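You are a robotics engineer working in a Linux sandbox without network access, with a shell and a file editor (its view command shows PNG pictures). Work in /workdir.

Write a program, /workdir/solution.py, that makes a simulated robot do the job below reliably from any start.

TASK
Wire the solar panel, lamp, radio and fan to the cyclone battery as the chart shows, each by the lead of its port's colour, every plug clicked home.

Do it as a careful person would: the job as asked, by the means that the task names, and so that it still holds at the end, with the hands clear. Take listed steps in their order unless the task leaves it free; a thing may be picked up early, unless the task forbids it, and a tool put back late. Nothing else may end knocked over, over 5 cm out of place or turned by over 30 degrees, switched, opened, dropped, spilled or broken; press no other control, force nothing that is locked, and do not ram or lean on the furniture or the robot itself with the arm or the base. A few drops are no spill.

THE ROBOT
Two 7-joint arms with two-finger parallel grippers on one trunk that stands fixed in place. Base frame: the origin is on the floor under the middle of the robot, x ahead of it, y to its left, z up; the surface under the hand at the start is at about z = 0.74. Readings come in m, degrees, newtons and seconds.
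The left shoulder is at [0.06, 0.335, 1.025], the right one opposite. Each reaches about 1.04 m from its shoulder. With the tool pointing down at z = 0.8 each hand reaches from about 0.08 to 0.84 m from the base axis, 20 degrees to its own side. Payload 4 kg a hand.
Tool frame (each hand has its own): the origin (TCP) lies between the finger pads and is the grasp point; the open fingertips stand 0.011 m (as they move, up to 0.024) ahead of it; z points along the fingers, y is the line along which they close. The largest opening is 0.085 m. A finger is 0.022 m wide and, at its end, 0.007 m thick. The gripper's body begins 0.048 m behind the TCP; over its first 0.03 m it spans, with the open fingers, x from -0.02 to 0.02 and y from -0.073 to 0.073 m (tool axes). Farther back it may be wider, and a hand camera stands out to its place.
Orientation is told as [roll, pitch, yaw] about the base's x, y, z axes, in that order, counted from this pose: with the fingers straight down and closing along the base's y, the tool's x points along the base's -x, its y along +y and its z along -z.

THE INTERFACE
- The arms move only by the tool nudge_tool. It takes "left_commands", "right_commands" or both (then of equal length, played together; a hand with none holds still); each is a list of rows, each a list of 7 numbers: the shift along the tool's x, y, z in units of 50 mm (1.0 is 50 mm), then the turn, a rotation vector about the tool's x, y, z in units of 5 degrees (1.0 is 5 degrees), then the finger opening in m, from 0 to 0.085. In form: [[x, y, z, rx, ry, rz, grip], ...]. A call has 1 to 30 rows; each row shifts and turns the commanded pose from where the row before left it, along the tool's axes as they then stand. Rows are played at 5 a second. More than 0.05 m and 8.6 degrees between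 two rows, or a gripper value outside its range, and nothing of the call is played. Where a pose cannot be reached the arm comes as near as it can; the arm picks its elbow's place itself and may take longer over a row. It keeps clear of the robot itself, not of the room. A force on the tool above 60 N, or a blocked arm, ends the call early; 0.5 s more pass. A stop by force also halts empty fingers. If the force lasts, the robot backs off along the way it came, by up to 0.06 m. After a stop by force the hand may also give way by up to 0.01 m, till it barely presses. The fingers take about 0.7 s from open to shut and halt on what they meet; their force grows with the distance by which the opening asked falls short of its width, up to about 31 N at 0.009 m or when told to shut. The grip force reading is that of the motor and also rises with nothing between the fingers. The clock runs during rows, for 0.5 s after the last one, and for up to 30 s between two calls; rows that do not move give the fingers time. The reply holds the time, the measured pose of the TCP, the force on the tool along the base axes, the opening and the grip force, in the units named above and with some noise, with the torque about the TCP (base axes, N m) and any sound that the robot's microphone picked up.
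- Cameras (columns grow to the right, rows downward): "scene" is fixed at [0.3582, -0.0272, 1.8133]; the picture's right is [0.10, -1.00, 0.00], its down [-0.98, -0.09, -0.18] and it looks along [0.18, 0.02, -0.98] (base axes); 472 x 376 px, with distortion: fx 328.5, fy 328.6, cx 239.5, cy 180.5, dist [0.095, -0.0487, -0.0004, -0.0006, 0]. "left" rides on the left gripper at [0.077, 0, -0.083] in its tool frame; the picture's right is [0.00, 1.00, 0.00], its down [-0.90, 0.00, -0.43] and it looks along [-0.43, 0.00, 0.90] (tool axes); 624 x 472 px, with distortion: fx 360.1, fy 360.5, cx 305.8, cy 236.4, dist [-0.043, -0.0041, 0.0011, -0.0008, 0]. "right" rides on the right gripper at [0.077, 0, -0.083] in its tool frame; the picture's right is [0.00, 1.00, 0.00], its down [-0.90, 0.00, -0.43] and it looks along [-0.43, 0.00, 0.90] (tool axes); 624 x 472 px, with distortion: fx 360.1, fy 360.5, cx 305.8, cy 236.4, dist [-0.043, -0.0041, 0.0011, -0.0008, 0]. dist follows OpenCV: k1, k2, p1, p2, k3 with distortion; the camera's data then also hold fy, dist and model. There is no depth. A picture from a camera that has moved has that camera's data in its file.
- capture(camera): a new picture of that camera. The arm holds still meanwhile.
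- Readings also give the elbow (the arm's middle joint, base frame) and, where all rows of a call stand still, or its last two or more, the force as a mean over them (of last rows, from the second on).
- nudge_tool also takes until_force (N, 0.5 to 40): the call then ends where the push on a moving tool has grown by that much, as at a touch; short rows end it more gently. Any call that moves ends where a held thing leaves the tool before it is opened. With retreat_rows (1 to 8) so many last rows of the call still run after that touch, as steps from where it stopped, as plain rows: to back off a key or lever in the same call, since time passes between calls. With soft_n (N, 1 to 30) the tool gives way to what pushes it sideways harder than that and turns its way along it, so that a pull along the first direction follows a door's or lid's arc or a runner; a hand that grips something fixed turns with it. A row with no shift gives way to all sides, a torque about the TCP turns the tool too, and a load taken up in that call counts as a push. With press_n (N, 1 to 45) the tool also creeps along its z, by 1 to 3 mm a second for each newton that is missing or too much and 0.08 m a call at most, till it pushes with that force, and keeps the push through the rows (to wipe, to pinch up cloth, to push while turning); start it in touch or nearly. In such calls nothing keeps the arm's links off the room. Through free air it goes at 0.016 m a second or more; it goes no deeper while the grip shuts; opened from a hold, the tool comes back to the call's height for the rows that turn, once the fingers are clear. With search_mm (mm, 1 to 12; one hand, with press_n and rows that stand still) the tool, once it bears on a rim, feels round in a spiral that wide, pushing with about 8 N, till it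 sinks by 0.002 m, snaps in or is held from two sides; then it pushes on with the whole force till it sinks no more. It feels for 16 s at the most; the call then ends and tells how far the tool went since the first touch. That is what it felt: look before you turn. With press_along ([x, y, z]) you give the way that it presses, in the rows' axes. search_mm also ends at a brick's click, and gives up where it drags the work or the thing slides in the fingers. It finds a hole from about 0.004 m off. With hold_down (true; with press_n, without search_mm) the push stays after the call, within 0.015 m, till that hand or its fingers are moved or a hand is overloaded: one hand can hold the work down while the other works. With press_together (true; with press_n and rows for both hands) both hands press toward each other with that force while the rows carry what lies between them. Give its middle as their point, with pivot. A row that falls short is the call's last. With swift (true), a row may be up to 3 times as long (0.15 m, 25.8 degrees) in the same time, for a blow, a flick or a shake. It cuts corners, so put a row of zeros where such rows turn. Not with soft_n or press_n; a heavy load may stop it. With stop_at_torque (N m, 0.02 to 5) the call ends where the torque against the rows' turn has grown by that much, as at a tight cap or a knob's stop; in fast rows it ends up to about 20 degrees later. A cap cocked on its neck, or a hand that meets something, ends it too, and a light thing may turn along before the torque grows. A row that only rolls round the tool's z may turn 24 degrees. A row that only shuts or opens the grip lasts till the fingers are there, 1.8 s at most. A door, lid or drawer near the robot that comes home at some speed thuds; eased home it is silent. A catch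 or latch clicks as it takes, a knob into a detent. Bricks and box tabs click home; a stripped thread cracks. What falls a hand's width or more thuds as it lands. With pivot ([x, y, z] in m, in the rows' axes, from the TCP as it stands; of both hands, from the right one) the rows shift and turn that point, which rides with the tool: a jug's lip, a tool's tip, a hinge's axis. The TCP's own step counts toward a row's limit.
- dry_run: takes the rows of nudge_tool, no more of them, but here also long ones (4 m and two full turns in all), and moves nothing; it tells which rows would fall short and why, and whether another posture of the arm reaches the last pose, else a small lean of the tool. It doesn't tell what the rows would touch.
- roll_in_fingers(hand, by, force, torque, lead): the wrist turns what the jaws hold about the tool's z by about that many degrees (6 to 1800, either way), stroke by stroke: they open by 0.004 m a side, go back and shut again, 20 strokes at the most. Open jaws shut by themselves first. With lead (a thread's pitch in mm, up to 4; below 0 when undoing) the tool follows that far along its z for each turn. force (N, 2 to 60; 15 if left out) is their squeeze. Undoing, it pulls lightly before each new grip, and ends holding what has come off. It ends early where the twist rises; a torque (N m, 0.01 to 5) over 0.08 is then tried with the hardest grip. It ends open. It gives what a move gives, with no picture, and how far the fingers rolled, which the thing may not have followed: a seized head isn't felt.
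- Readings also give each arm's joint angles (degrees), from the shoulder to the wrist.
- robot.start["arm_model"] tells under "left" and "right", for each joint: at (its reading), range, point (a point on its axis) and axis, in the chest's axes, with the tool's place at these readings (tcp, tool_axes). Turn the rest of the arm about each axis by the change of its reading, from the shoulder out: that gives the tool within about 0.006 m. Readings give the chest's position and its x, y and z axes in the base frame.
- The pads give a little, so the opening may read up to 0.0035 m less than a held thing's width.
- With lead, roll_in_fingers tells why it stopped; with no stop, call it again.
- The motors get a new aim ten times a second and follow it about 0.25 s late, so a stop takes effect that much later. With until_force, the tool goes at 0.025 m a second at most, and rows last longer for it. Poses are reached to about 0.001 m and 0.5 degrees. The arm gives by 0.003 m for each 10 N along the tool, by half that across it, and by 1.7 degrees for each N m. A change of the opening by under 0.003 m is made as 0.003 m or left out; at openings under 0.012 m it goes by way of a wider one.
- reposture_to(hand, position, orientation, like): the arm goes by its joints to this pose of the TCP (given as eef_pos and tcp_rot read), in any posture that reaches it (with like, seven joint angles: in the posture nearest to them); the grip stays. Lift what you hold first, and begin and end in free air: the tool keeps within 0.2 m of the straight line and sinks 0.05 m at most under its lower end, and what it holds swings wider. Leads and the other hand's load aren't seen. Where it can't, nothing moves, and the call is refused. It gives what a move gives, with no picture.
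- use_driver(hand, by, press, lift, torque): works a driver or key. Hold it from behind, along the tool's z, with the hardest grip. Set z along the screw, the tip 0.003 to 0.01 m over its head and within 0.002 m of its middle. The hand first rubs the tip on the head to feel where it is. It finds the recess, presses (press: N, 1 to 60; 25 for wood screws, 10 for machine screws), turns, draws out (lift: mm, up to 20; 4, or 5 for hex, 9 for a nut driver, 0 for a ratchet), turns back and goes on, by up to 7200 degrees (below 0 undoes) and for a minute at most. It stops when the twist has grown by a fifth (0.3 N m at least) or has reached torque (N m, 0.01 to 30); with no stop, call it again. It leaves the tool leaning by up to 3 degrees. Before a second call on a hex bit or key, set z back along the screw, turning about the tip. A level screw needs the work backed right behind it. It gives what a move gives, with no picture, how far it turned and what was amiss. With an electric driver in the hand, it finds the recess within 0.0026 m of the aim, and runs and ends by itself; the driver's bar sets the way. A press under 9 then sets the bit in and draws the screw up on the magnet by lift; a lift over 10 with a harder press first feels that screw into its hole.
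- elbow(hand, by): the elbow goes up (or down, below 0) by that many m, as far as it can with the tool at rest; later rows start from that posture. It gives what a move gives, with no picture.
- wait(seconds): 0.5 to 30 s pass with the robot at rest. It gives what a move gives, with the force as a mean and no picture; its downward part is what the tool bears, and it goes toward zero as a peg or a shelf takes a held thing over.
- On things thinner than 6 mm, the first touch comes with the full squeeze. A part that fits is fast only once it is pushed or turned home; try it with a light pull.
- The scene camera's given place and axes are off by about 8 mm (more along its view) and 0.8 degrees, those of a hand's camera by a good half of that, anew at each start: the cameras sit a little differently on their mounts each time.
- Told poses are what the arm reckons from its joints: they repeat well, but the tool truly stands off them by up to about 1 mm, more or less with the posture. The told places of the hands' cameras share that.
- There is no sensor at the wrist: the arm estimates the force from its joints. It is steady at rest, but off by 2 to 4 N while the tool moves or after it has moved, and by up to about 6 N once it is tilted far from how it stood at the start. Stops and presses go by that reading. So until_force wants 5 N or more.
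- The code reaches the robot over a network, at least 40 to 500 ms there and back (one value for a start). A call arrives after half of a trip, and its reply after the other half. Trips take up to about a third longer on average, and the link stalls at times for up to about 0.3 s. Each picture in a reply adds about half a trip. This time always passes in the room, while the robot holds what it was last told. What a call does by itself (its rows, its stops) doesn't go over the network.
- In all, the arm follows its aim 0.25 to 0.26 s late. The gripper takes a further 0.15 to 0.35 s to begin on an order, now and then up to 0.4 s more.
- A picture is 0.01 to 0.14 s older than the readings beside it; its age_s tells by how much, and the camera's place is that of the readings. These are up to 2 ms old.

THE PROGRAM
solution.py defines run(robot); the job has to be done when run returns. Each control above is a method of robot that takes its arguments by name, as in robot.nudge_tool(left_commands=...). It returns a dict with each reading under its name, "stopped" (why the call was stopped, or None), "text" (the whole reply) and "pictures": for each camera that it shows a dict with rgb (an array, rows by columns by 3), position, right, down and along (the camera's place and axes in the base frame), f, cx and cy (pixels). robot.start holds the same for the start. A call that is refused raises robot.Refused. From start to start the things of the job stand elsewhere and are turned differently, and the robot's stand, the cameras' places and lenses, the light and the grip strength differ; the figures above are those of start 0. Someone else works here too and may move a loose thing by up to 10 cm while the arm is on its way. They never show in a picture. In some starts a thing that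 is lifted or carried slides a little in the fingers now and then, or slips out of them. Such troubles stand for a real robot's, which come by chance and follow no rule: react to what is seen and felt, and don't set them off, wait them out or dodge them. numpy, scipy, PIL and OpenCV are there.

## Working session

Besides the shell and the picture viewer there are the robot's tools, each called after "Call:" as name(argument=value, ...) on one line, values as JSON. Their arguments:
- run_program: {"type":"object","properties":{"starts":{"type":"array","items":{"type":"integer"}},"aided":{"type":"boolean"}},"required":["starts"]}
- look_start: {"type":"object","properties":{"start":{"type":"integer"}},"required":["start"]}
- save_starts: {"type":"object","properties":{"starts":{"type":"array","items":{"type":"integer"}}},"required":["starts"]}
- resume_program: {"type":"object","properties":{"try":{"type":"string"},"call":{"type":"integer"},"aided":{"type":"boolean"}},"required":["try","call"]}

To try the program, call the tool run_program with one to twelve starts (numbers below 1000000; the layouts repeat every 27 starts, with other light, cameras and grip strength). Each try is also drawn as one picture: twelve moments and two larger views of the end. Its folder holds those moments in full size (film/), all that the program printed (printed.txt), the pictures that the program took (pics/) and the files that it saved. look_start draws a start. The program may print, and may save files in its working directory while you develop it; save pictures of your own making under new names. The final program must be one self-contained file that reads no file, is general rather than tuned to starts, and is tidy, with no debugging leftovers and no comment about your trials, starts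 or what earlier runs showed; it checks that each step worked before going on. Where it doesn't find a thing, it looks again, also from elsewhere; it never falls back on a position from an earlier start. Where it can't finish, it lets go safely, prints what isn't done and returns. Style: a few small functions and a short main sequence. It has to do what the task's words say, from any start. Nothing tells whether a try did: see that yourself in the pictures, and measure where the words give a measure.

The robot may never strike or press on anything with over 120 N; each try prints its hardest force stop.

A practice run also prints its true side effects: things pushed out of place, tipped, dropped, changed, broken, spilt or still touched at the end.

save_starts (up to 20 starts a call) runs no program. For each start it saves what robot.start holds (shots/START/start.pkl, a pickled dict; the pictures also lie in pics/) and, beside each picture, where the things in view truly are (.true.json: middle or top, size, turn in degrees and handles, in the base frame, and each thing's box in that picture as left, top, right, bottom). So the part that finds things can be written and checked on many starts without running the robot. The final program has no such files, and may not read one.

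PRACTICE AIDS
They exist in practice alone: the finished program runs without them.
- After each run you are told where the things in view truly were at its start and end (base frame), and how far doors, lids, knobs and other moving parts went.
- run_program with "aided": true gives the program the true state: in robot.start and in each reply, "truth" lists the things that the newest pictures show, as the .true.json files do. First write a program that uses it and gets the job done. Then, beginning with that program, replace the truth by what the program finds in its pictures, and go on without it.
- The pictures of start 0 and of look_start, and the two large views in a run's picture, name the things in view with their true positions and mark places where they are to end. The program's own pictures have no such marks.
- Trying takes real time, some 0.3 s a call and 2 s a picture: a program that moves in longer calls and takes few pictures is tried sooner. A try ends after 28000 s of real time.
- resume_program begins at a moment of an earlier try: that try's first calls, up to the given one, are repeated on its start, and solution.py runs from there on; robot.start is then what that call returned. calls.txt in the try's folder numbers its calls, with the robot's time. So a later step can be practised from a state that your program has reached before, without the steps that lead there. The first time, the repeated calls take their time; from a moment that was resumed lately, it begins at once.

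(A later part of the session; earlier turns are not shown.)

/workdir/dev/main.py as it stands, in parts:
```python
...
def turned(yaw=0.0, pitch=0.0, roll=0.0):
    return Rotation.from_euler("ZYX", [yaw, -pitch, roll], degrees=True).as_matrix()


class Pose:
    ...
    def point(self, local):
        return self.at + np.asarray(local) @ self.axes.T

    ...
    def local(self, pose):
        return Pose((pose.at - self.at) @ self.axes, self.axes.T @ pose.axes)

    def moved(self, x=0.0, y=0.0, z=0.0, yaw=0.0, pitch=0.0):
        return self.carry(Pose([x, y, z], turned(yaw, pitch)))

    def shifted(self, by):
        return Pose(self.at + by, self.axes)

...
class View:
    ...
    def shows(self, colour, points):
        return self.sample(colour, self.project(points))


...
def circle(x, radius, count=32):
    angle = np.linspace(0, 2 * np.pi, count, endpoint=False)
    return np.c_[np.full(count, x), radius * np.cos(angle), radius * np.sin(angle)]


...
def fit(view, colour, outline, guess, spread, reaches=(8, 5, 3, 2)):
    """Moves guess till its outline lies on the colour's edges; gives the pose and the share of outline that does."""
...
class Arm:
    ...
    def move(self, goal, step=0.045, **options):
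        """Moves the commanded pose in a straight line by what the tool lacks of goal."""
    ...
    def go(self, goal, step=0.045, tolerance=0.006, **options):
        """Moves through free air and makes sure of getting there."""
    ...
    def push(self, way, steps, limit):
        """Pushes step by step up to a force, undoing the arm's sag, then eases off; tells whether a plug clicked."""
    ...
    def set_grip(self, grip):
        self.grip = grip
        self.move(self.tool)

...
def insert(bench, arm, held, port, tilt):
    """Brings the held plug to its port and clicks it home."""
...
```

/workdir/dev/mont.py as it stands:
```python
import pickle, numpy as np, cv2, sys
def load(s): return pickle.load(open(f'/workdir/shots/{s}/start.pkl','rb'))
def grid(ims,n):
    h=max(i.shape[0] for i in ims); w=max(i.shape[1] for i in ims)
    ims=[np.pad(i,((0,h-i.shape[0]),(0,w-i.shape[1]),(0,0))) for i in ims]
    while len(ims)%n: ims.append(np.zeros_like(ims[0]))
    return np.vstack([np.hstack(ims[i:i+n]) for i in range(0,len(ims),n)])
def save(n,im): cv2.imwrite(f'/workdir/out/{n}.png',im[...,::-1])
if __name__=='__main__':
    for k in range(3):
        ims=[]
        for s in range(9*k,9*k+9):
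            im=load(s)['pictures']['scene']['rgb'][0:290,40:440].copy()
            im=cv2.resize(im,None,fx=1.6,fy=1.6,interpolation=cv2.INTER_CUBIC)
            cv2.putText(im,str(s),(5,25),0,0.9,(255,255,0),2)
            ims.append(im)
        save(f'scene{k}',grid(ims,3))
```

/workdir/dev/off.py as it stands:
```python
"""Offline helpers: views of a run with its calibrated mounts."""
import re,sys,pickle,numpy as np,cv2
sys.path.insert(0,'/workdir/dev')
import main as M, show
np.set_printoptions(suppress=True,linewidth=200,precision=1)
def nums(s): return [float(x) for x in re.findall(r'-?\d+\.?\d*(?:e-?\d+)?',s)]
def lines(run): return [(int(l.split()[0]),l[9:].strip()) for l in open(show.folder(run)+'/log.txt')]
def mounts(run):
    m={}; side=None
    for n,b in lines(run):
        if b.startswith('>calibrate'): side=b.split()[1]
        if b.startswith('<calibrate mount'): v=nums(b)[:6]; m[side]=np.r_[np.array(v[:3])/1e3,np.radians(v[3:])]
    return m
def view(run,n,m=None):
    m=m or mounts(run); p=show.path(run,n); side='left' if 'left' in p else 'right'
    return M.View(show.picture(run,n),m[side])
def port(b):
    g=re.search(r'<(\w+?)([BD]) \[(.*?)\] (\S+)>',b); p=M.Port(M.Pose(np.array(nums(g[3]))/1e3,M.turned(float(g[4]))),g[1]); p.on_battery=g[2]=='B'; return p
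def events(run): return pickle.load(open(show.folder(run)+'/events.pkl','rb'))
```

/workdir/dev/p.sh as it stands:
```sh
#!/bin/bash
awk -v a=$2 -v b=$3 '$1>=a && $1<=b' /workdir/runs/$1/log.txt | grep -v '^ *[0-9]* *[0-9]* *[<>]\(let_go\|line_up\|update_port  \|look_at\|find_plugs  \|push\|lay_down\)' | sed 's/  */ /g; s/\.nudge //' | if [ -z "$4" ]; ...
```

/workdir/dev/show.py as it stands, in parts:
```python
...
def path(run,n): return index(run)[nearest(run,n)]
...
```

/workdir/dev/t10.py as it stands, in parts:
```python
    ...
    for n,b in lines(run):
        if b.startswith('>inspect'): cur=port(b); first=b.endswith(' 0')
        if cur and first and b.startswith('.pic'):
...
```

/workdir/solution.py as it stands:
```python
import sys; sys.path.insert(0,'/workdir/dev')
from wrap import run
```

View /workdir/out/show.png

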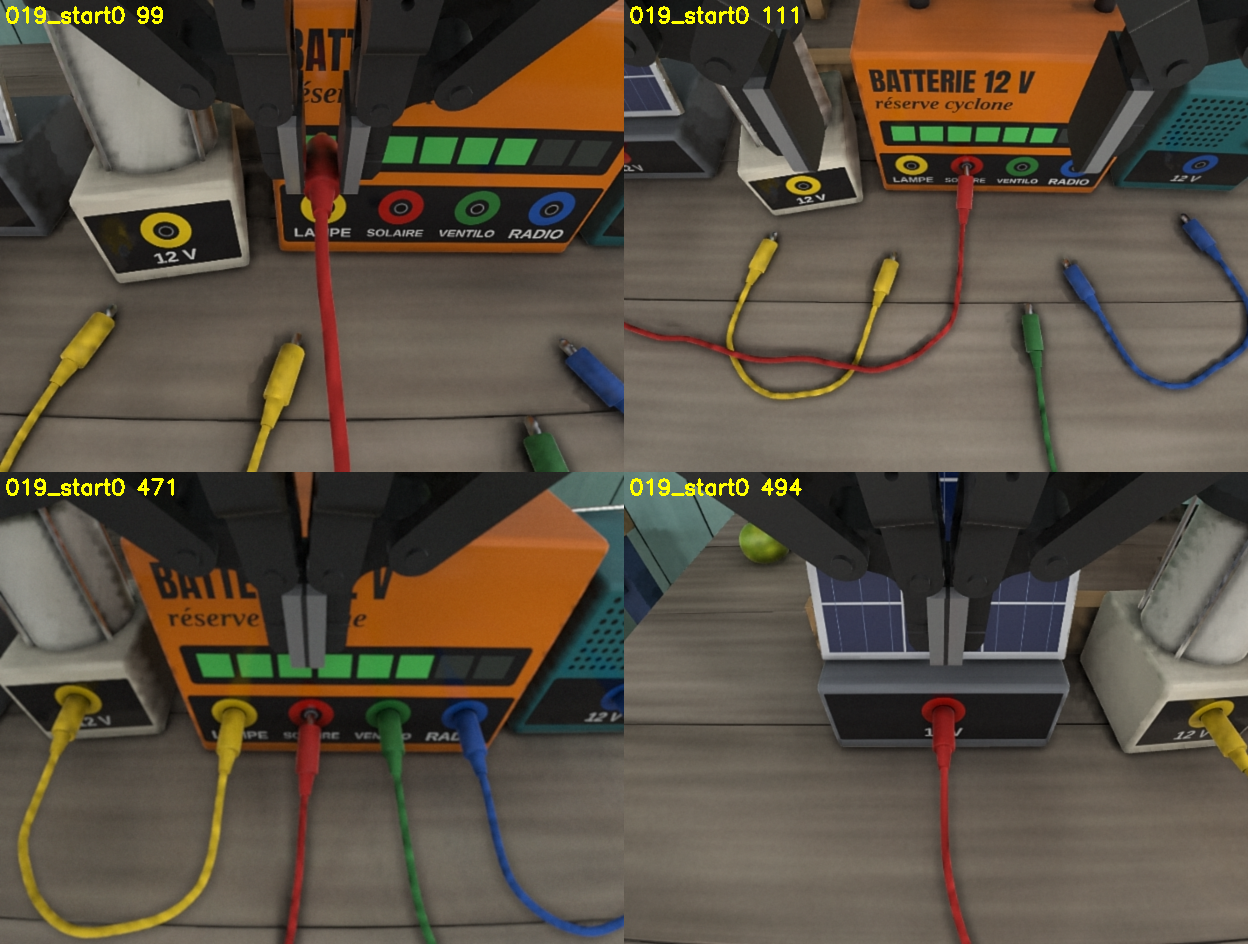

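```bash
cd /workdir/dev; cat > t13.py <<'EOF'
from off import *
import glob
rows=[]
for d in sorted(sum((glob.glob(f'/workdir/runs/{a}*') for a in sys.argv[1:]),[])):
    run=d.split('/')[-1]; ev={e[1]:e[3] for e in events(run) if e[0]=='call'}
    st=[]; 
    for n,b in lines(run):
        w=b.split()[0]
        if w[0]=='>': st.append(w[1:])
        if w=='>insert': P=port(b); side=b.split()[1]; seq=[]; 
        if 'insert' in st and 'line_up' not in st and w=='.nudge':
            r=ev[n]; ps=[t for t in r['truth'] if t['name']==P.colour+' plug']
            if ps:
                t=min(ps,key=lambda t:np.linalg.norm(np.array(t['centre'])-P.at)); 
                tag='o' if r[side+'_width']>0.016 else 'p' if 'press_home' in st else 'i'
                seq.append((tag,-r[side+'_wrist_force'][0],np.array(t['centre']),t['tilt'],'snap' in b))
        if w=='<insert' and seq:
            home=P.at[0]-0.015
            s=' '.join(f"{g}{(home-c[0])*1e3:.0f}/{F:.0f}/{tl-90}{'*' if sn else ''}" for g,F,c,tl,sn in seq[:-2 if 'TROUBLE' not in b else None] if g=='o' or F>2.5 or sn)
            print(run[:3],run[9:],P.colour[0]+'DB'[P.on_battery],s)
        if w[0]=='<': st.pop()
EOF
python3 t13.py 019 | cut -c1-200
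```

```text
019 0 rD i7/6/1 i6/10/4 i5/14/4 i5/3/4 o5/2/4 o5/-2/4 p5/5/5 p5/13/7 p5/21/8 p4/27/5 p-1/30/0*
019 0 rB i8/6/4 i7/10/6 o6/1/23 o6/-1/23
019 0 rB i8/5/2 i7/9/2 i6/11/2 o6/2/16 o6/-2/16
019 0 rB i8/5/-1 i7/9/0 i6/12/3 o6/1/10 o6/-3/10
019 0 yD i6/4/-2 i5/7/-2 i4/11/-1 i4/3/-1 o4/2/-1 o4/-2/-1 p4/9/1 p-1/12/0* p-1/4/0
019 0 yB i8/5/-1 i6/8/-1 i5/11/-1 i5/3/-1 o5/1/-1 o5/-2/-1 p5/6/0 p3/13/2 p-0/15/1*
019 0 bD i6/3/1 i5/7/1 i4/9/4 o4/-2/3 o4/0/3 p4/7/4 p4/15/5 p4/22/6 p-1/23/2*
019 0 bB i7/4/2 i6/7/1 i5/10/2 o5/-1/1 o5/-2/1 p5/8/3 p4/12/4 p-0/15/2*
019 0 gD i7/5/1 i6/7/1 i5/10/1 o5/-2/1 o5/-1/1 p5/6/4 p4/12/4 p3/20/3 p-1/22/1*
019 0 gB i6/4/2 i5/7/2 i4/9/4 o4/-0/4 o4/-1/4 p4/7/4 p4/14/6 p4/20/6 p3/26/6 p-1/27/1*
019 3 rD i7/4/2 i6/7/1 i4/9/2 i1/10/2*
019 3 rB i10/3/1 i9/7/1 i8/10/1 o8/-0/1 o8/-1/1 p8/7/3 p7/15/3 p6/20/2 p2/23/1*
019 3 yD i8/6/-1 i7/8/-1 i6/9/2 i6/11/2 o6/-1/2 o6/2/2 p6/9/2 p5/13/3 p5/16/3 p-0/18/1*
019 3 yB i10/5/-1 i9/8/-1 i8/10/-1 i8/3/-1 o8/0/-1 o8/-0/-1 p7/7/1 p6/13/2 p2/14/0*
019 3 bD i8/4/1 i7/7/2 i6/9/2 o6/1/2 o6/-1/2 p6/6/3 p6/10/5 p5/14/5 p0/16/1*
019 3 bB i8/5/-1 i7/8/-1 i6/12/-1 o6/2/-1 o6/-0/-1 p6/8/0 p6/13/1 p3/16/1 p1/18/0*
019 3 gD i8/4/2 i6/6/1 i5/8/2 i1/6/2*
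019 3 gB i9/7/1 i8/9/2 i8/4/2 o8/-0/3 o8/-1/3 p8/8/4 p6/14/4 p6/21/5 p1/21/2*
019 4 rD i9/3/-1 i8/5/-1 i8/7/0 i7/10/0 o7/-2/0 o7/-0/0 p7/4/0 p7/11/1 p6/14/1 p2/13/1*
019 4 rB i8/4/-1 i7/7/0 i6/10/0 o6/0/0 o6/0/0 p6/8/1 p5/14/1 p1/15/1*
019 4 yD i5/5/-1 i4/10/-1 o4/-1/-1 o4/-2/-1 p4/5/-1 p4/11/0 p3/14/0 p-1/15/0*
019 4 yB i8/4/-1 i6/6/-1 i6/9/-1 o6/-1/-1 o6/-2/-1 p6/6/-1 p3/10/0 p1/15/0*
019 4 bD i8/5/1 i7/8/1 i6/11/3 i5/12/3 i5/13/3 o5/1/3 o5/1/3 p5/7/2 p5/13/3 p5/18/3 p4/23/4 p3/27/4 p0/27/1*
019 4 bB i8/7/3 i8/8/2 i7/11/2 i6/13/3 o6/2/3 o6/1/3 p6/7/3 p6/17/4 p6/20/4 p6/26/5 p-0/24/3*
019 4 gD i5/3/2 i4/5/2 i3/10/1 o3/-1/1 o3/-2/1 p3/8/2 p0/11/3 p-2/19/3*
019 4 gB i7/4/1 i6/6/2 i5/10/2 o5/-0/2 o5/-2/2 p5/7/3 p4/14/4 p0/15/3*
019 5 rD i9/5/1 i8/8/1 o8/0/1 o8/0/1 p8/7/3 p7/14/4 p2/15/2*
019 5 rB i9/4/1 i7/7/3 i7/11/3 o7/0/3 o7/1/3 p7/9/4 p6/16/5 p6/22/5 p1/23/2*
019 5 yD i10/5/0 i9/8/1 i8/10/2 i8/4/2 o8/1/2 o8/-1/2 p8/8/5 p8/15/5 p7/20/4 p2/21/0*
019 5 yB i9/5/-1 i8/9/-1 i7/12/0 o7/0/-1 o7/-0/-1 p7/7/2 p6/14/3 p5/21/3 p1/22/0*
019 5 bD i9/6/0 i8/10/0 i7/13/0 o7/1/0 o7/-1/0 p7/7/1 p6/12/2 p6/18/2 p1/18/0*
019 5 bB i8/5/0 i7/8/0 i6/11/0 o6/0/0 o6/0/0 p6/8/1 p5/12/2 p1/13/1*
019 5 gD i9/3/2 i8/6/2 i7/9/3 i6/12/3 o6/-0/3 o6/0/3 p6/9/3 p6/17/5 p3/19/4*
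019 5 gB i9/4/2 i8/6/3 i7/9/4 i6/11/4 o6/-1/4 o6/-1/4 p6/6/4 p6/11/6 p6/18/6 p6/23/6 p1/24/0*
019 6 rD i9/8/2 i8/11/2 i7/12/3 i7/4/3 o7/1/3 o7/-0/3 p7/9/5 p6/14/6 p6/20/6 p6/27/8 p1/26/0*
019 6 rB i10/5/0 i8/9/4 i8/11/4 i7/15/4 o7/1/5 o7/-1/5 p7/8/5 p7/16/7 p7/21/7 p6/29/6 p2/27/3*
019 6 yD i8/7/1 i7/9/2 i6/11/3 o6/1/3 o6/-1/3 p6/6/4 p6/16/6 p6/22/7 p1/22/1*
019 6 yB i8/6/1 i7/9/1 i6/14/1 i6/3/1 o6/2/1 o6/-2/1 p6/7/3 p5/15/3 p1/16/1*
019 6 bD i9/4/3 i7/8/4 i7/9/6 i7/15/6 o7/-0/6 o7/-0/6 p7/9/6 p7/16/7 p6/22/9 p6/28/8 p1/23/0*
019 6 bB i8/6/1 i7/6/1 i6/12/1 o6/-0/1 o6/-0/1 p6/6/2 p6/14/4 p5/20/4 p1/21/0*
019 6 gD i7/4/-1 i7/7/-1 i5/12/0 o5/1/0 o5/-0/0 p5/7/2 p4/13/2 p0/14/2*
019 6 gB i8/7/3 i7/8/5 i6/9/5 o6/-0/5 o6/-0/5 p6/9/6 p6/16/6 p6/21/8 p6/26/8 p1/23/1*
019 8 rD i7/5/-1 i6/8/0 i5/11/3 o5/1/3 o5/-1/3 p5/4/4 p4/13/6 p4/20/6 p3/27/5 p0/28/3*
019 8 rB i7/3/2 i5/6/3 i4/9/2 i2/10/3 o2/0/3 o2/-2/3 p2/8/3 p1/15/5 p0/20/4*
019 8 yD i8/4/1 i6/7/2 i5/8/3 i4/12/3 o4/-0/2 o4/-1/2 p4/8/4 p3/12/5 p1/18/4 p1/25/3 p0/31/4 p0/37/4 p0/40/4 p1/3/4
019 8 yD i7/4/0 i7/7/0 i6/11/0 o5/-0/23 o5/-2/23
019 8 yD i8/4/-1 i7/5/-1 i6/7/-1 i5/9/-1 i5/14/-1 o5/1/-1 o5/-2/-1 p4/7/0 p4/11/0 p4/16/0 p-1/16/0*
019 8 yB i8/3/0 i6/7/0 i5/11/0 o5/2/-1 o5/-0/-1 p5/7/0 p3/10/1 p-0/12/1*
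019 8 bD i6/6/-2 i5/8/0 i5/10/0 o5/-1/0 o5/-1/0 p5/4/1 p4/11/1 p3/16/2 p-1/17/1*
019 8 bB i7/3/0 i6/6/0 i4/10/0 o4/1/0 o4/-1/0 p4/6/1 p4/12/2 p0/14/1*
019 8 gD i7/6/0 i5/9/0 i4/10/0 i1/10/0 i-1/12/1*
019 8 gB i8/5/1 i7/7/1 i6/10/1 o6/0/2 o6/-3/2 p6/6/3 p5/12/4 p4/19/4 p-0/20/1*
```

```bash
cd /workdir/dev; cat > x1.py <<'EOF'
import numpy as np, sys
sys.path.insert(0,'/workdir/dev')
import main as M
np.set_printoptions(suppress=True,precision=1)
def run(robot):
    a=M.Arm(robot,'left'); a.grip=0.0
    P=M.Pose([.5896,.0195,.782],M.turned(-1.1)); T0=a.tool; last={}
    rd=a.read
    def read(r): last['r']=r; return rd(r)
    a.read=read
    def st(tag):
        t=min((t for t in last['r']['truth'] if t['name']=='red plug'),key=lambda t:abs(t['centre'][1]-.02))
        return f"{tag}{(a.tool.at[0]-T0.at[0])*1e3:.1f}/{-a.force[0]:.0f}/{[round(c*1e3) for c in t['centre']]}t{t['tilt']-90}".replace(' ','')
    f=open('x.txt','w')
    for dy,dz,lim in [(0,0,9),(0,.002,9),(0,.001,15)]:
        a.go(T0.shifted([0,dy,dz]),0.02,tolerance=0.0008); s=[st('a')]
        c=a.push(P.axes[:,0],[0.01]+[0.003]*8,lim); s.append(st('*' if c else 'i'))
        if lim>9: a.set_grip(M.AJAR); s.append(st('o'))
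        else:
            for i in range(4): a.move(a.tool.shifted([-.002,0,0]),.003); s.append(st('b'))
        print(dy,dz,lim,*s,file=f)
EOF
printf "import sys; sys.path.insert(0,'/workdir/dev')\nfrom x1 import run\n" > ../solution.py
```

```text
(no output)
```

Call:
resume_program(try="019_start0", call=103, aided=true)

```text
start 0: the program ran to its end; ended at 216 s after 27 calls; force stops 0; side effects: none; picture: runs/020_start0/film.png
truly, at the start (base frame, m): red lead middle [0.389, 0.168, 0.743]; red plug middle [0.513, 0.021, 0.746], turned -88.0 degrees; red plug middle [0.488, 0.332, 0.746], turned -88.0 degrees; yellow lead middle [0.442, 0.159, 0.743]; yellow plug middle [0.503, 0.088, 0.746], turned -106.0 degrees; yellow plug middle [0.521, 0.197, 0.746], turned -106.0 degrees; blue lead middle [0.454, -0.162, 0.743]; blue plug middle [0.498, -0.074, 0.746], turned -64.0 degrees; blue plug middle [0.543, -0.191, 0.746], turned -64.0 degrees; green lead middle [0.35, -0.193, 0.73]; green plug middle [0.457, -0.03, 0.746], turned -86.0 degrees; green plug middle [0.463, -0.348, 0.746], turned -87.0 degrees; storm lamp middle [0.62, 0.165, 0.827], turned -80.0 degrees; cyclone battery middle [0.641, -0.004, 0.835], turned -91.0 degrees; solar panel middle [0.647, 0.34, 0.862], turned -89.0 degrees
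truly, at the end (base frame, m): red lead middle [0.472, 0.181, 0.757]; red plug middle [0.57, 0.02, 0.78], turned -92.0 degrees; red plug middle [0.591, 0.34, 0.782], turned -90.0 degrees; yellow lead middle [0.442, 0.159, 0.743]; yellow plug middle [0.503, 0.088, 0.746], turned -106.0 degrees; yellow plug middle [0.521, 0.197, 0.746], turned -106.0 degrees; blue lead middle [0.454, -0.162, 0.743]; blue plug middle [0.498, -0.074, 0.746], turned -64.0 degrees; blue plug middle [0.543, -0.191, 0.746], turned -64.0 degrees; green lead middle [0.35, -0.193, 0.73]; green plug middle [0.457, -0.03, 0.746], turned -86.0 degrees; green plug middle [0.463, -0.348, 0.746], turned -87.0 degrees; cyclone battery middle [0.641, -0.004, 0.835], turned -91.0 degrees; storm lamp middle [0.62, 0.165, 0.827], turned -80.0 degrees; storm radio middle [0.644, -0.186, 0.808], turned -92.0 degrees; solar panel middle [0.656, 0.34, 0.862], turned -90.0 degrees
```

```bash
cd /workdir; cat runs/020*/x.txt
```

```text
0 0 9 a0.1/-0/[560,20,781]t1 i8.6/3/[568,20,780]t5 b6.3/1/[566,20,780]t5 b3.9/-1/[564,20,780]t5 b1.8/0/[562,21,781]t5 b0.5/-1/[560,21,780]t5
0 0.002 9 a-0.3/0/[559,20,783]t5 i9.3/2/[569,20,781]t2 b6.9/2/[566,20,781]t2 b5.3/-0/[565,20,781]t3 b3.3/-1/[563,20,781]t2 b1.5/1/[561,20,781]t3
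0 0.001 15 a0.5/0/[560,20,780]t3 i11.0/0/[570,20,779]t6 o11.1/0/[570,20,780]t6
```

```bash
cd /workdir/dev; printf "import sys; sys.path.insert(0,'/workdir/dev')\nfrom wrap import run\n" > ../solution.py; ./p.sh 019_start8 117 157 | grep -v "fit\|pic\|^[0-9]* [0-9]* [<>]\(take\|pick\|find\|insert\)" | cut -c1-130; python3 show.py 019_start8 118 126 137 019_start3 91 108 141; grep "calibrate mount" ../runs/019*/log.txt | cut -c8-
```

```text
117 196 l [451.2 175.3 891. ] [0.3, -15.1, -0.2] F [-1.7, -0.2, -0.1] w 0.0 
118 196 <update_port True <yellowD [495.3 177.9 782. ] -11.6>
118 196 >shove <yellowD [495.3 177.9 782. ] -11.6> 0
119 198 l [447.7 177.9 847.9] [0.1, -19.7, 0.1] F [-0.5, -0.8, 0.6] w 0.0 
120 201 l [464.5 177.8 801.3] [0.2, -20.1, 0.0] F [1.1, 0.0, 0.8] w 0.0 {'until_force': 8} 
121 204 l [476.3 177.2 801.1] [0.3, -19.8, 0.0] F [-7.5, 1.1, 2.9] w 0.0 
122 205 l [479.7 177.6 801.3] [0.0, -19.7, -0.3] F [-12.4, -0.1, 3.0] w 0.0 
123 207 l [479.8 177.5 801.4] [0.3, -19.4, -0.5] F [-22.1, -0.4, 6.9] w 0.0 
124 208 l [479.7 177.3 801.4] [0.2, -19.5, 0.1] F [-31.2, -0.4, 7.4] w 0.0 
125 210 l [479.6 177.3 801.2] [-0.2, -19.8, 0.1] F [0.1, -0.5, 0.0] w 0.0 
126 212 l [449.9 177.2 821.3] [-0.2, -19.8, 0.1] F [1.3, -0.5, 0.0] w 0.0 
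127 213 l [454.5 177.3 891.4] [0.2, -14.8, 0.0] F [0.3, -0.2, -1.1] w 0.0 
128 213 <update_port True <yellowD [498.5 177.4 782. ] -11.6>
128 213 <shove None <yellowD [498.5 177.4 782. ] -11.6>
128 213 >shove <yellowD [498.5 177.4 782. ] -11.6> -20.0000
129 215 l [450.8 177.6 848. ] [0.0, -19.7, 0.0] F [0.5, -0.6, -0.4] w 0.0 
130 218 l [468.3 177.5 801.3] [0.0, -20.1, 0.1] F [0.1, -1.2, 0.5] w 0.0 {'until_force': 8} 
131 221 l [479. 173.5 800.4] [0.2, -19.8, 0.0] F [-8.1, 0.8, 3.9] w 0.0 
132 222 l [480.9 168.5 800.5] [-0.1, -19.5, -0.3] F [-13.5, -1.9, 0.9] w 0.0 
133 224 l [480.9 168.5 800.5] [0.1, -19.5, -0.3] F [-24.0, -2.4, 3.5] w 0.0 
134 226 l [483.5 161.9 800.7] [-0.4, -19.6, -0.8] F [-29.1, -10.6, -0.5] w 0.0 
135 227 l [483.5 161.7 800.7] [-0.2, -19.6, -0.2] F [-41.0, -12.2, 2.9] w 0.0 
136 230 l [483.5 161.7 800.6] [-0.5, -19.6, -0.2] F [0.5, 0.4, 0.4] w 0.0 
137 231 l [453.6 161.6 819.9] [-0.5, -19.6, -0.2] F [0.6, 0.2, -1.1] w 0.0 
138 232 l [457.8 177. 891.9] [0.2, -15.2, 0.0] F [-0.4, -0.7, -0.6] w 0.0 
139 232 <update_port True <yellowD [502. 165.6 782. ] -4.6>
139 232 <shove None <yellowD [502. 165.6 782. ] -4.6>
139 232 <back_up None <yellowD [502. 165.6 782. ] -4.6>
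140 234 l [423.3 177.3 891.3] [0.2, -15.2, 0.0] F [1.6, -0.4, -0.4] w 0.0 
141 236 l [398.9 145.7 946.9] [0.1, -0.1, 0.0] F [0.6, -0.5, -1.6] w 0.0852 
142 236 ~crowd 0.0
143 239 l [397.3 177.8 814.5] [-0.2, -19.8, -3.0] F [-0.5, 0.0, -0.1] w 0.0199 
145 242 l [407.5 178.8 786.9] [-0.1, -19.8, -3.0] F [-0.7, 0.1, 1.3] w 0.0199 {'until_force': 8} 
146 244 l [415.4 178.2 767.5] [-0.1, -20.3, -3.0] F [0.1, 0.1, 0.5] w 0.0199 {'until_force': 8} 
147 246 l [415.5 178.1 767.5] [0.5, -20.2, -3.2] F [0.1, -0.6, 0.9] w 0.0127 
148 247 l [416. 177.9 842.7] [0.5, -20.2, -3.2] F [-0.2, 0.3, -1.5] w 0.0 STOP !! stopped in row 5 (left hand): the held thing lef
148 247 <plug_in TROUBLE the left hand did not get there: stopped in row 5 (left hand): the held thing left the tool; the commande
148 247 >plug_in <yellowD [502. 165.6 782. ] -4.6> 1
149 249 l [398.7 145.4 946.2] [-0.1, 0.0, 0.2] F [0.8, 0.0, -0.4] w 0.0852 
150 249 ~crowd 0.0
151 253 l [403.8 178. 814.7] [0.0, -20.1, -4.7] F [0.7, 0.5, -0.2] w 0.0197 
153 255 l [413.2 176.1 786.2] [0.0, -20.1, -5.1] F [0.6, -0.9, 0.4] w 0.0197 {'until_force': 8} 
154 257 l [420.1 176.8 768.4] [0.0, -20.1, -5.1] F [0.5, 0.0, 0.8] w 0.0197 {'until_force': 8} 
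155 259 l [420.1 176.9 768.6] [0.0, -20.1, -5.6] F [0.6, -0.2, 1.0] w 0.0127 
156 260 l [421.3 176.8 838.5] [0.1, -19.8, -5.6] F [1.1, -0.5, -0.5] w 0.0 STOP !! stopped in row 5 (left hand): the held thing le
156 260 <plug_in TROUBLE the left hand did not get there: stopped in row 5 (left hand): the held thing left the tool; the commande
156 260 >plug_in <yellowD [502. 165.6 782. ] -4.6> 2
157 263 l [398.1 145.5 946.2] [0.0, 0.0, -0.2] F [0.4, -0.4, -1.6] w 0.0852 
/019_start0/log.txt: 25    47   <calibrate mount [-3.9  0.4  1.9] [0.52, -0.35, 0.13] z 781.7 n 28 p90 0.63
/019_start0/log.txt: 44    81   <calibrate mount [ 3.2  1.2 -5.6] [-0.47, 0.39, 0.06] z 781.8 n 28 p90 0.52
/019_start3/log.txt: 25    47   <calibrate mount [-2.2 -1.9  0.2] [0.57, -0.2, -0.33] z 781.7 n 28 p90 0.93
/019_start3/log.txt: 44    81   <calibrate mount [-1.5  7.5 -2.1] [-0.04, 0.08, -0.5] z 782.9 n 27 p90 1.68
/019_start4/log.txt: 24    44   <calibrate mount [-3.2 -0.9 13.9] [0.29, 0.1, -0.17] z 781.9 n 28 p90 1.16
/019_start4/log.txt: 43    76   <calibrate mount [ 0.8 -1.8  7.2] [0.19, 0.15, -0.24] z 782.2 n 28 p90 0.97
/019_start5/log.txt: 25    48   <calibrate mount [-6.2  4.8 -4.6] [0.26, -0.65, -0.04] z 782.9 n 28 p90 0.99
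/019_start5/log.txt: 45    82   <calibrate mount [-2.5 -3.  -5.7] [0.25, 0.09, -0.21] z 782.6 n 28 p90 1.34
/019_start6/log.txt: 24    46   <calibrate mount [-2.3  0.4 10.5] [-0.3, 0.04, 0.31] z 782.2 n 28 p90 0.91
/019_start6/log.txt: 43    80   <calibrate mount [ 1.4  3.7 -1.4] [-0.62, 0.15, 0.06] z 782.4 n 28 p90 0.93
/019_start8/log.txt: 24    46   <calibrate mount [  1.2   3.2 -13.8] [-0.06, -0.58, 0.1] z 782.0 n 28 p90 0.95
/019_start8/log.txt: 43    78   <calibrate mount [ 3.  -1.3 -6.8] [0.21, -0.05, 0.31] z 781.8 n 28 p90 0.57
```

View /workdir/out/show.png

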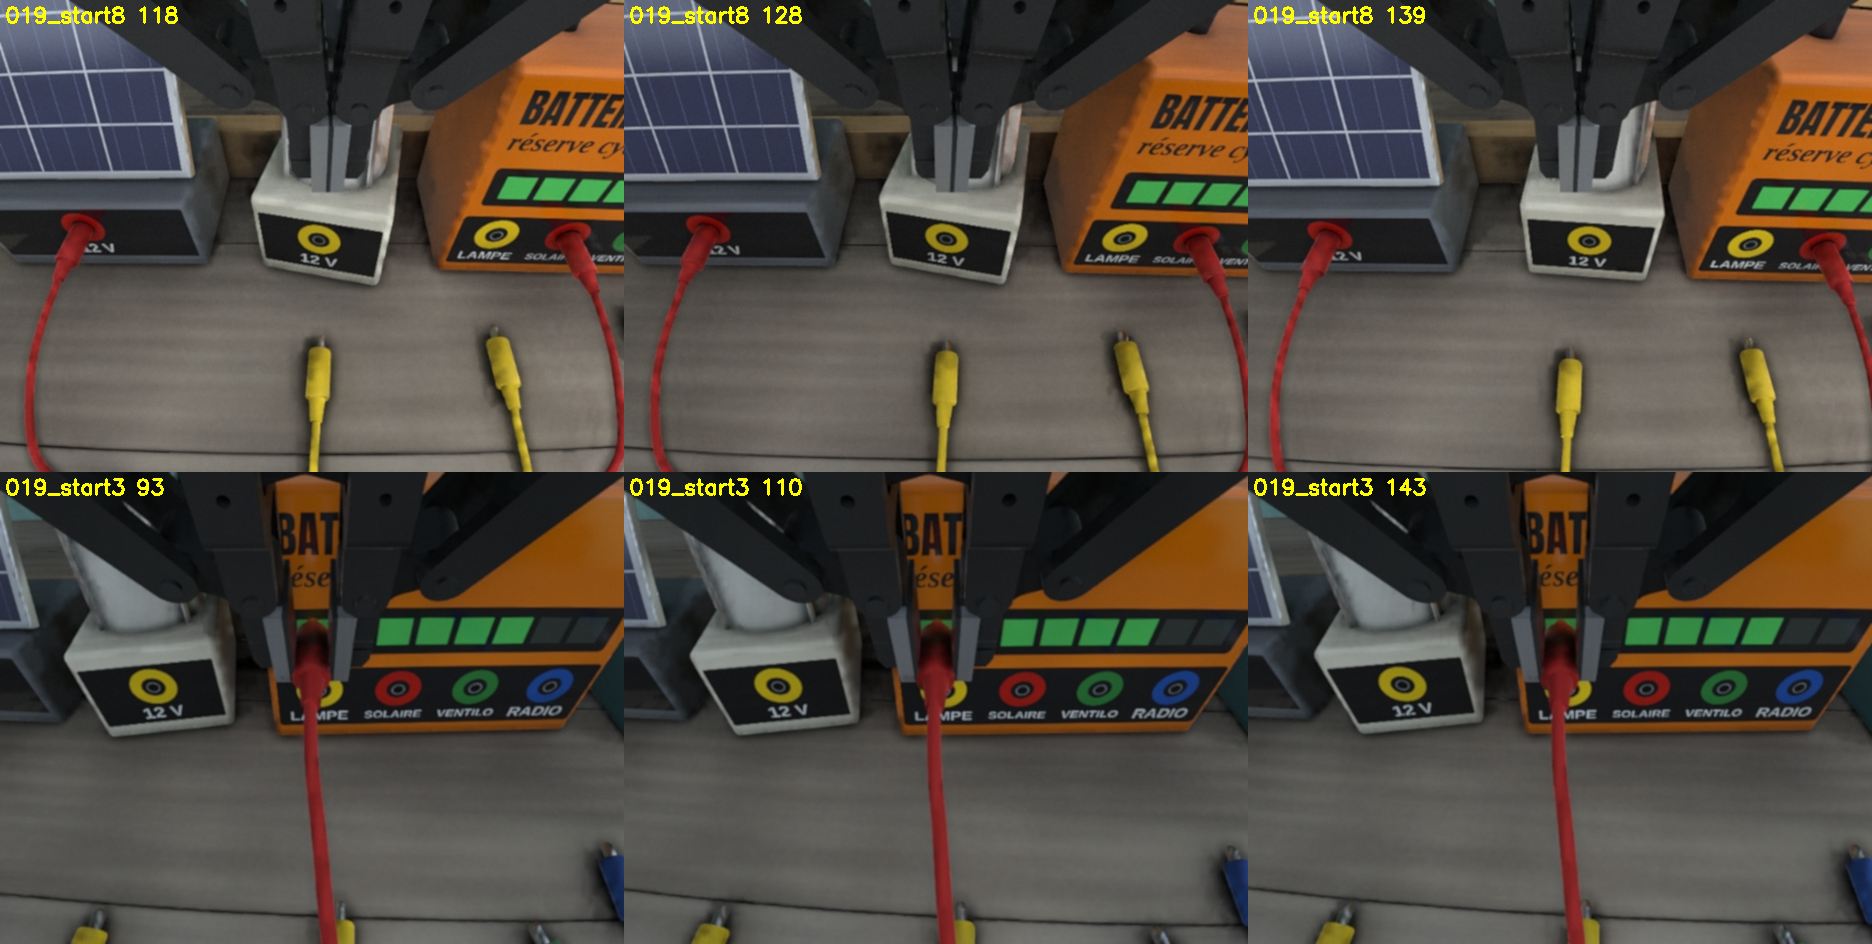

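```bash
cd /workdir/dev; cat > t14.py <<'EOF'
from off import *
import glob
R=[]
for d in sorted(glob.glob('/workdir/runs/019*')):
    run=d.split('/')[-1]; m=mounts(run); cur=None; s=''
    for n,b in lines(run):
        if b.startswith('>inspect'): cur=1
        if cur and b.startswith('<update_port True'):
            P=port(b); v=view(run,n,m); cur=None
            res=[M.fit(v,P.colour,M.boot_outline,P.moved(-g),M.SEATED,(5,3,2)) for g in (0,0.007,0.014,0.021)]
            pl,sc=max(res,key=lambda r:r[1])
            occ=v.shows(P.colour,P.point(M.circle(-0.018,0.003))).mean()
            s+=f" {P.colour[0]}{'DB'[P.on_battery]} {-P.local(pl).at[0]*1e3:.1f}/{sc:.2f}/{res[0][1]:.2f}/o{occ:.1f}"
    print(run[4:],s.replace('0.','.'))
EOF
python3 t14.py
```

```text
start0  gB 1.3/.95/.92/o.9 gD .4/1.00/1.00/o.9 bB 1.8/.97/.97/o.9 bD .5/.97/.97/o.9 yB 1.4/.87/.84/o.9 yD .3/.95/.95/o.9 rB 12.4/.88/.32/o.9 rB 11.9/.90/.34/o.9 rD .5/.97/.97/o.9
start3  gB 1.5/.97/.95/o.9 gD .8/.97/.97/o.9 bB .4/1.00/1.00/o.9 bD .4/.89/.89/o.9 yB .3/1.00/1.00/o.9 yD .3/1.00/1.00/o.9 rB .6/.97/.97/o.9 rD .7/.95/.95/o.9
start4  gB 1.4/1.00/1.00/o.9 gD 1.4/.95/.95/o.9 bB 1.5/1.00/1.00/o.9 bD 1.1/1.00/1.00/o.9 yB 1.1/.95/.95/o.9 yD .8/.98/.98/o.9 rB 1.9/.93/.90/o.9 rD 1.2/.90/.90/o.9
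start5  gB .4/1.00/1.00/o.9 gD 1.7/.97/.97/o.9 bB .8/1.00/1.00/o.9 bD .9/1.00/.97/o.9 yB .7/.97/.97/o.9 yD .2/.97/.97/o.9 rB .8/.89/.89/o.9 rD .7/.84/.84/o.9
start6  gB 1.1/.95/.95/o.9 gD 1.5/.97/.97/o.9 bB 1.1/.98/.98/o.9 bD 1.3/.98/.95/o.9 yB 2.2/.98/.93/o.9 yD 1.1/.98/.98/o.9 rB 2.1/1.00/.97/o.9 rD .9/1.00/1.00/o.9
start8  gB 1.3/1.00/.97/o.9 gD .3/.97/.97/o.9 bB .5/.97/.97/o.9 bD .1/1.00/1.00/o.9 yB .1/.94/.94/o.9 yD -.2/.92/.92/o.9 rB 1.0/.95/.95/o.9 rD .8/1.00/1.00/o.9
```

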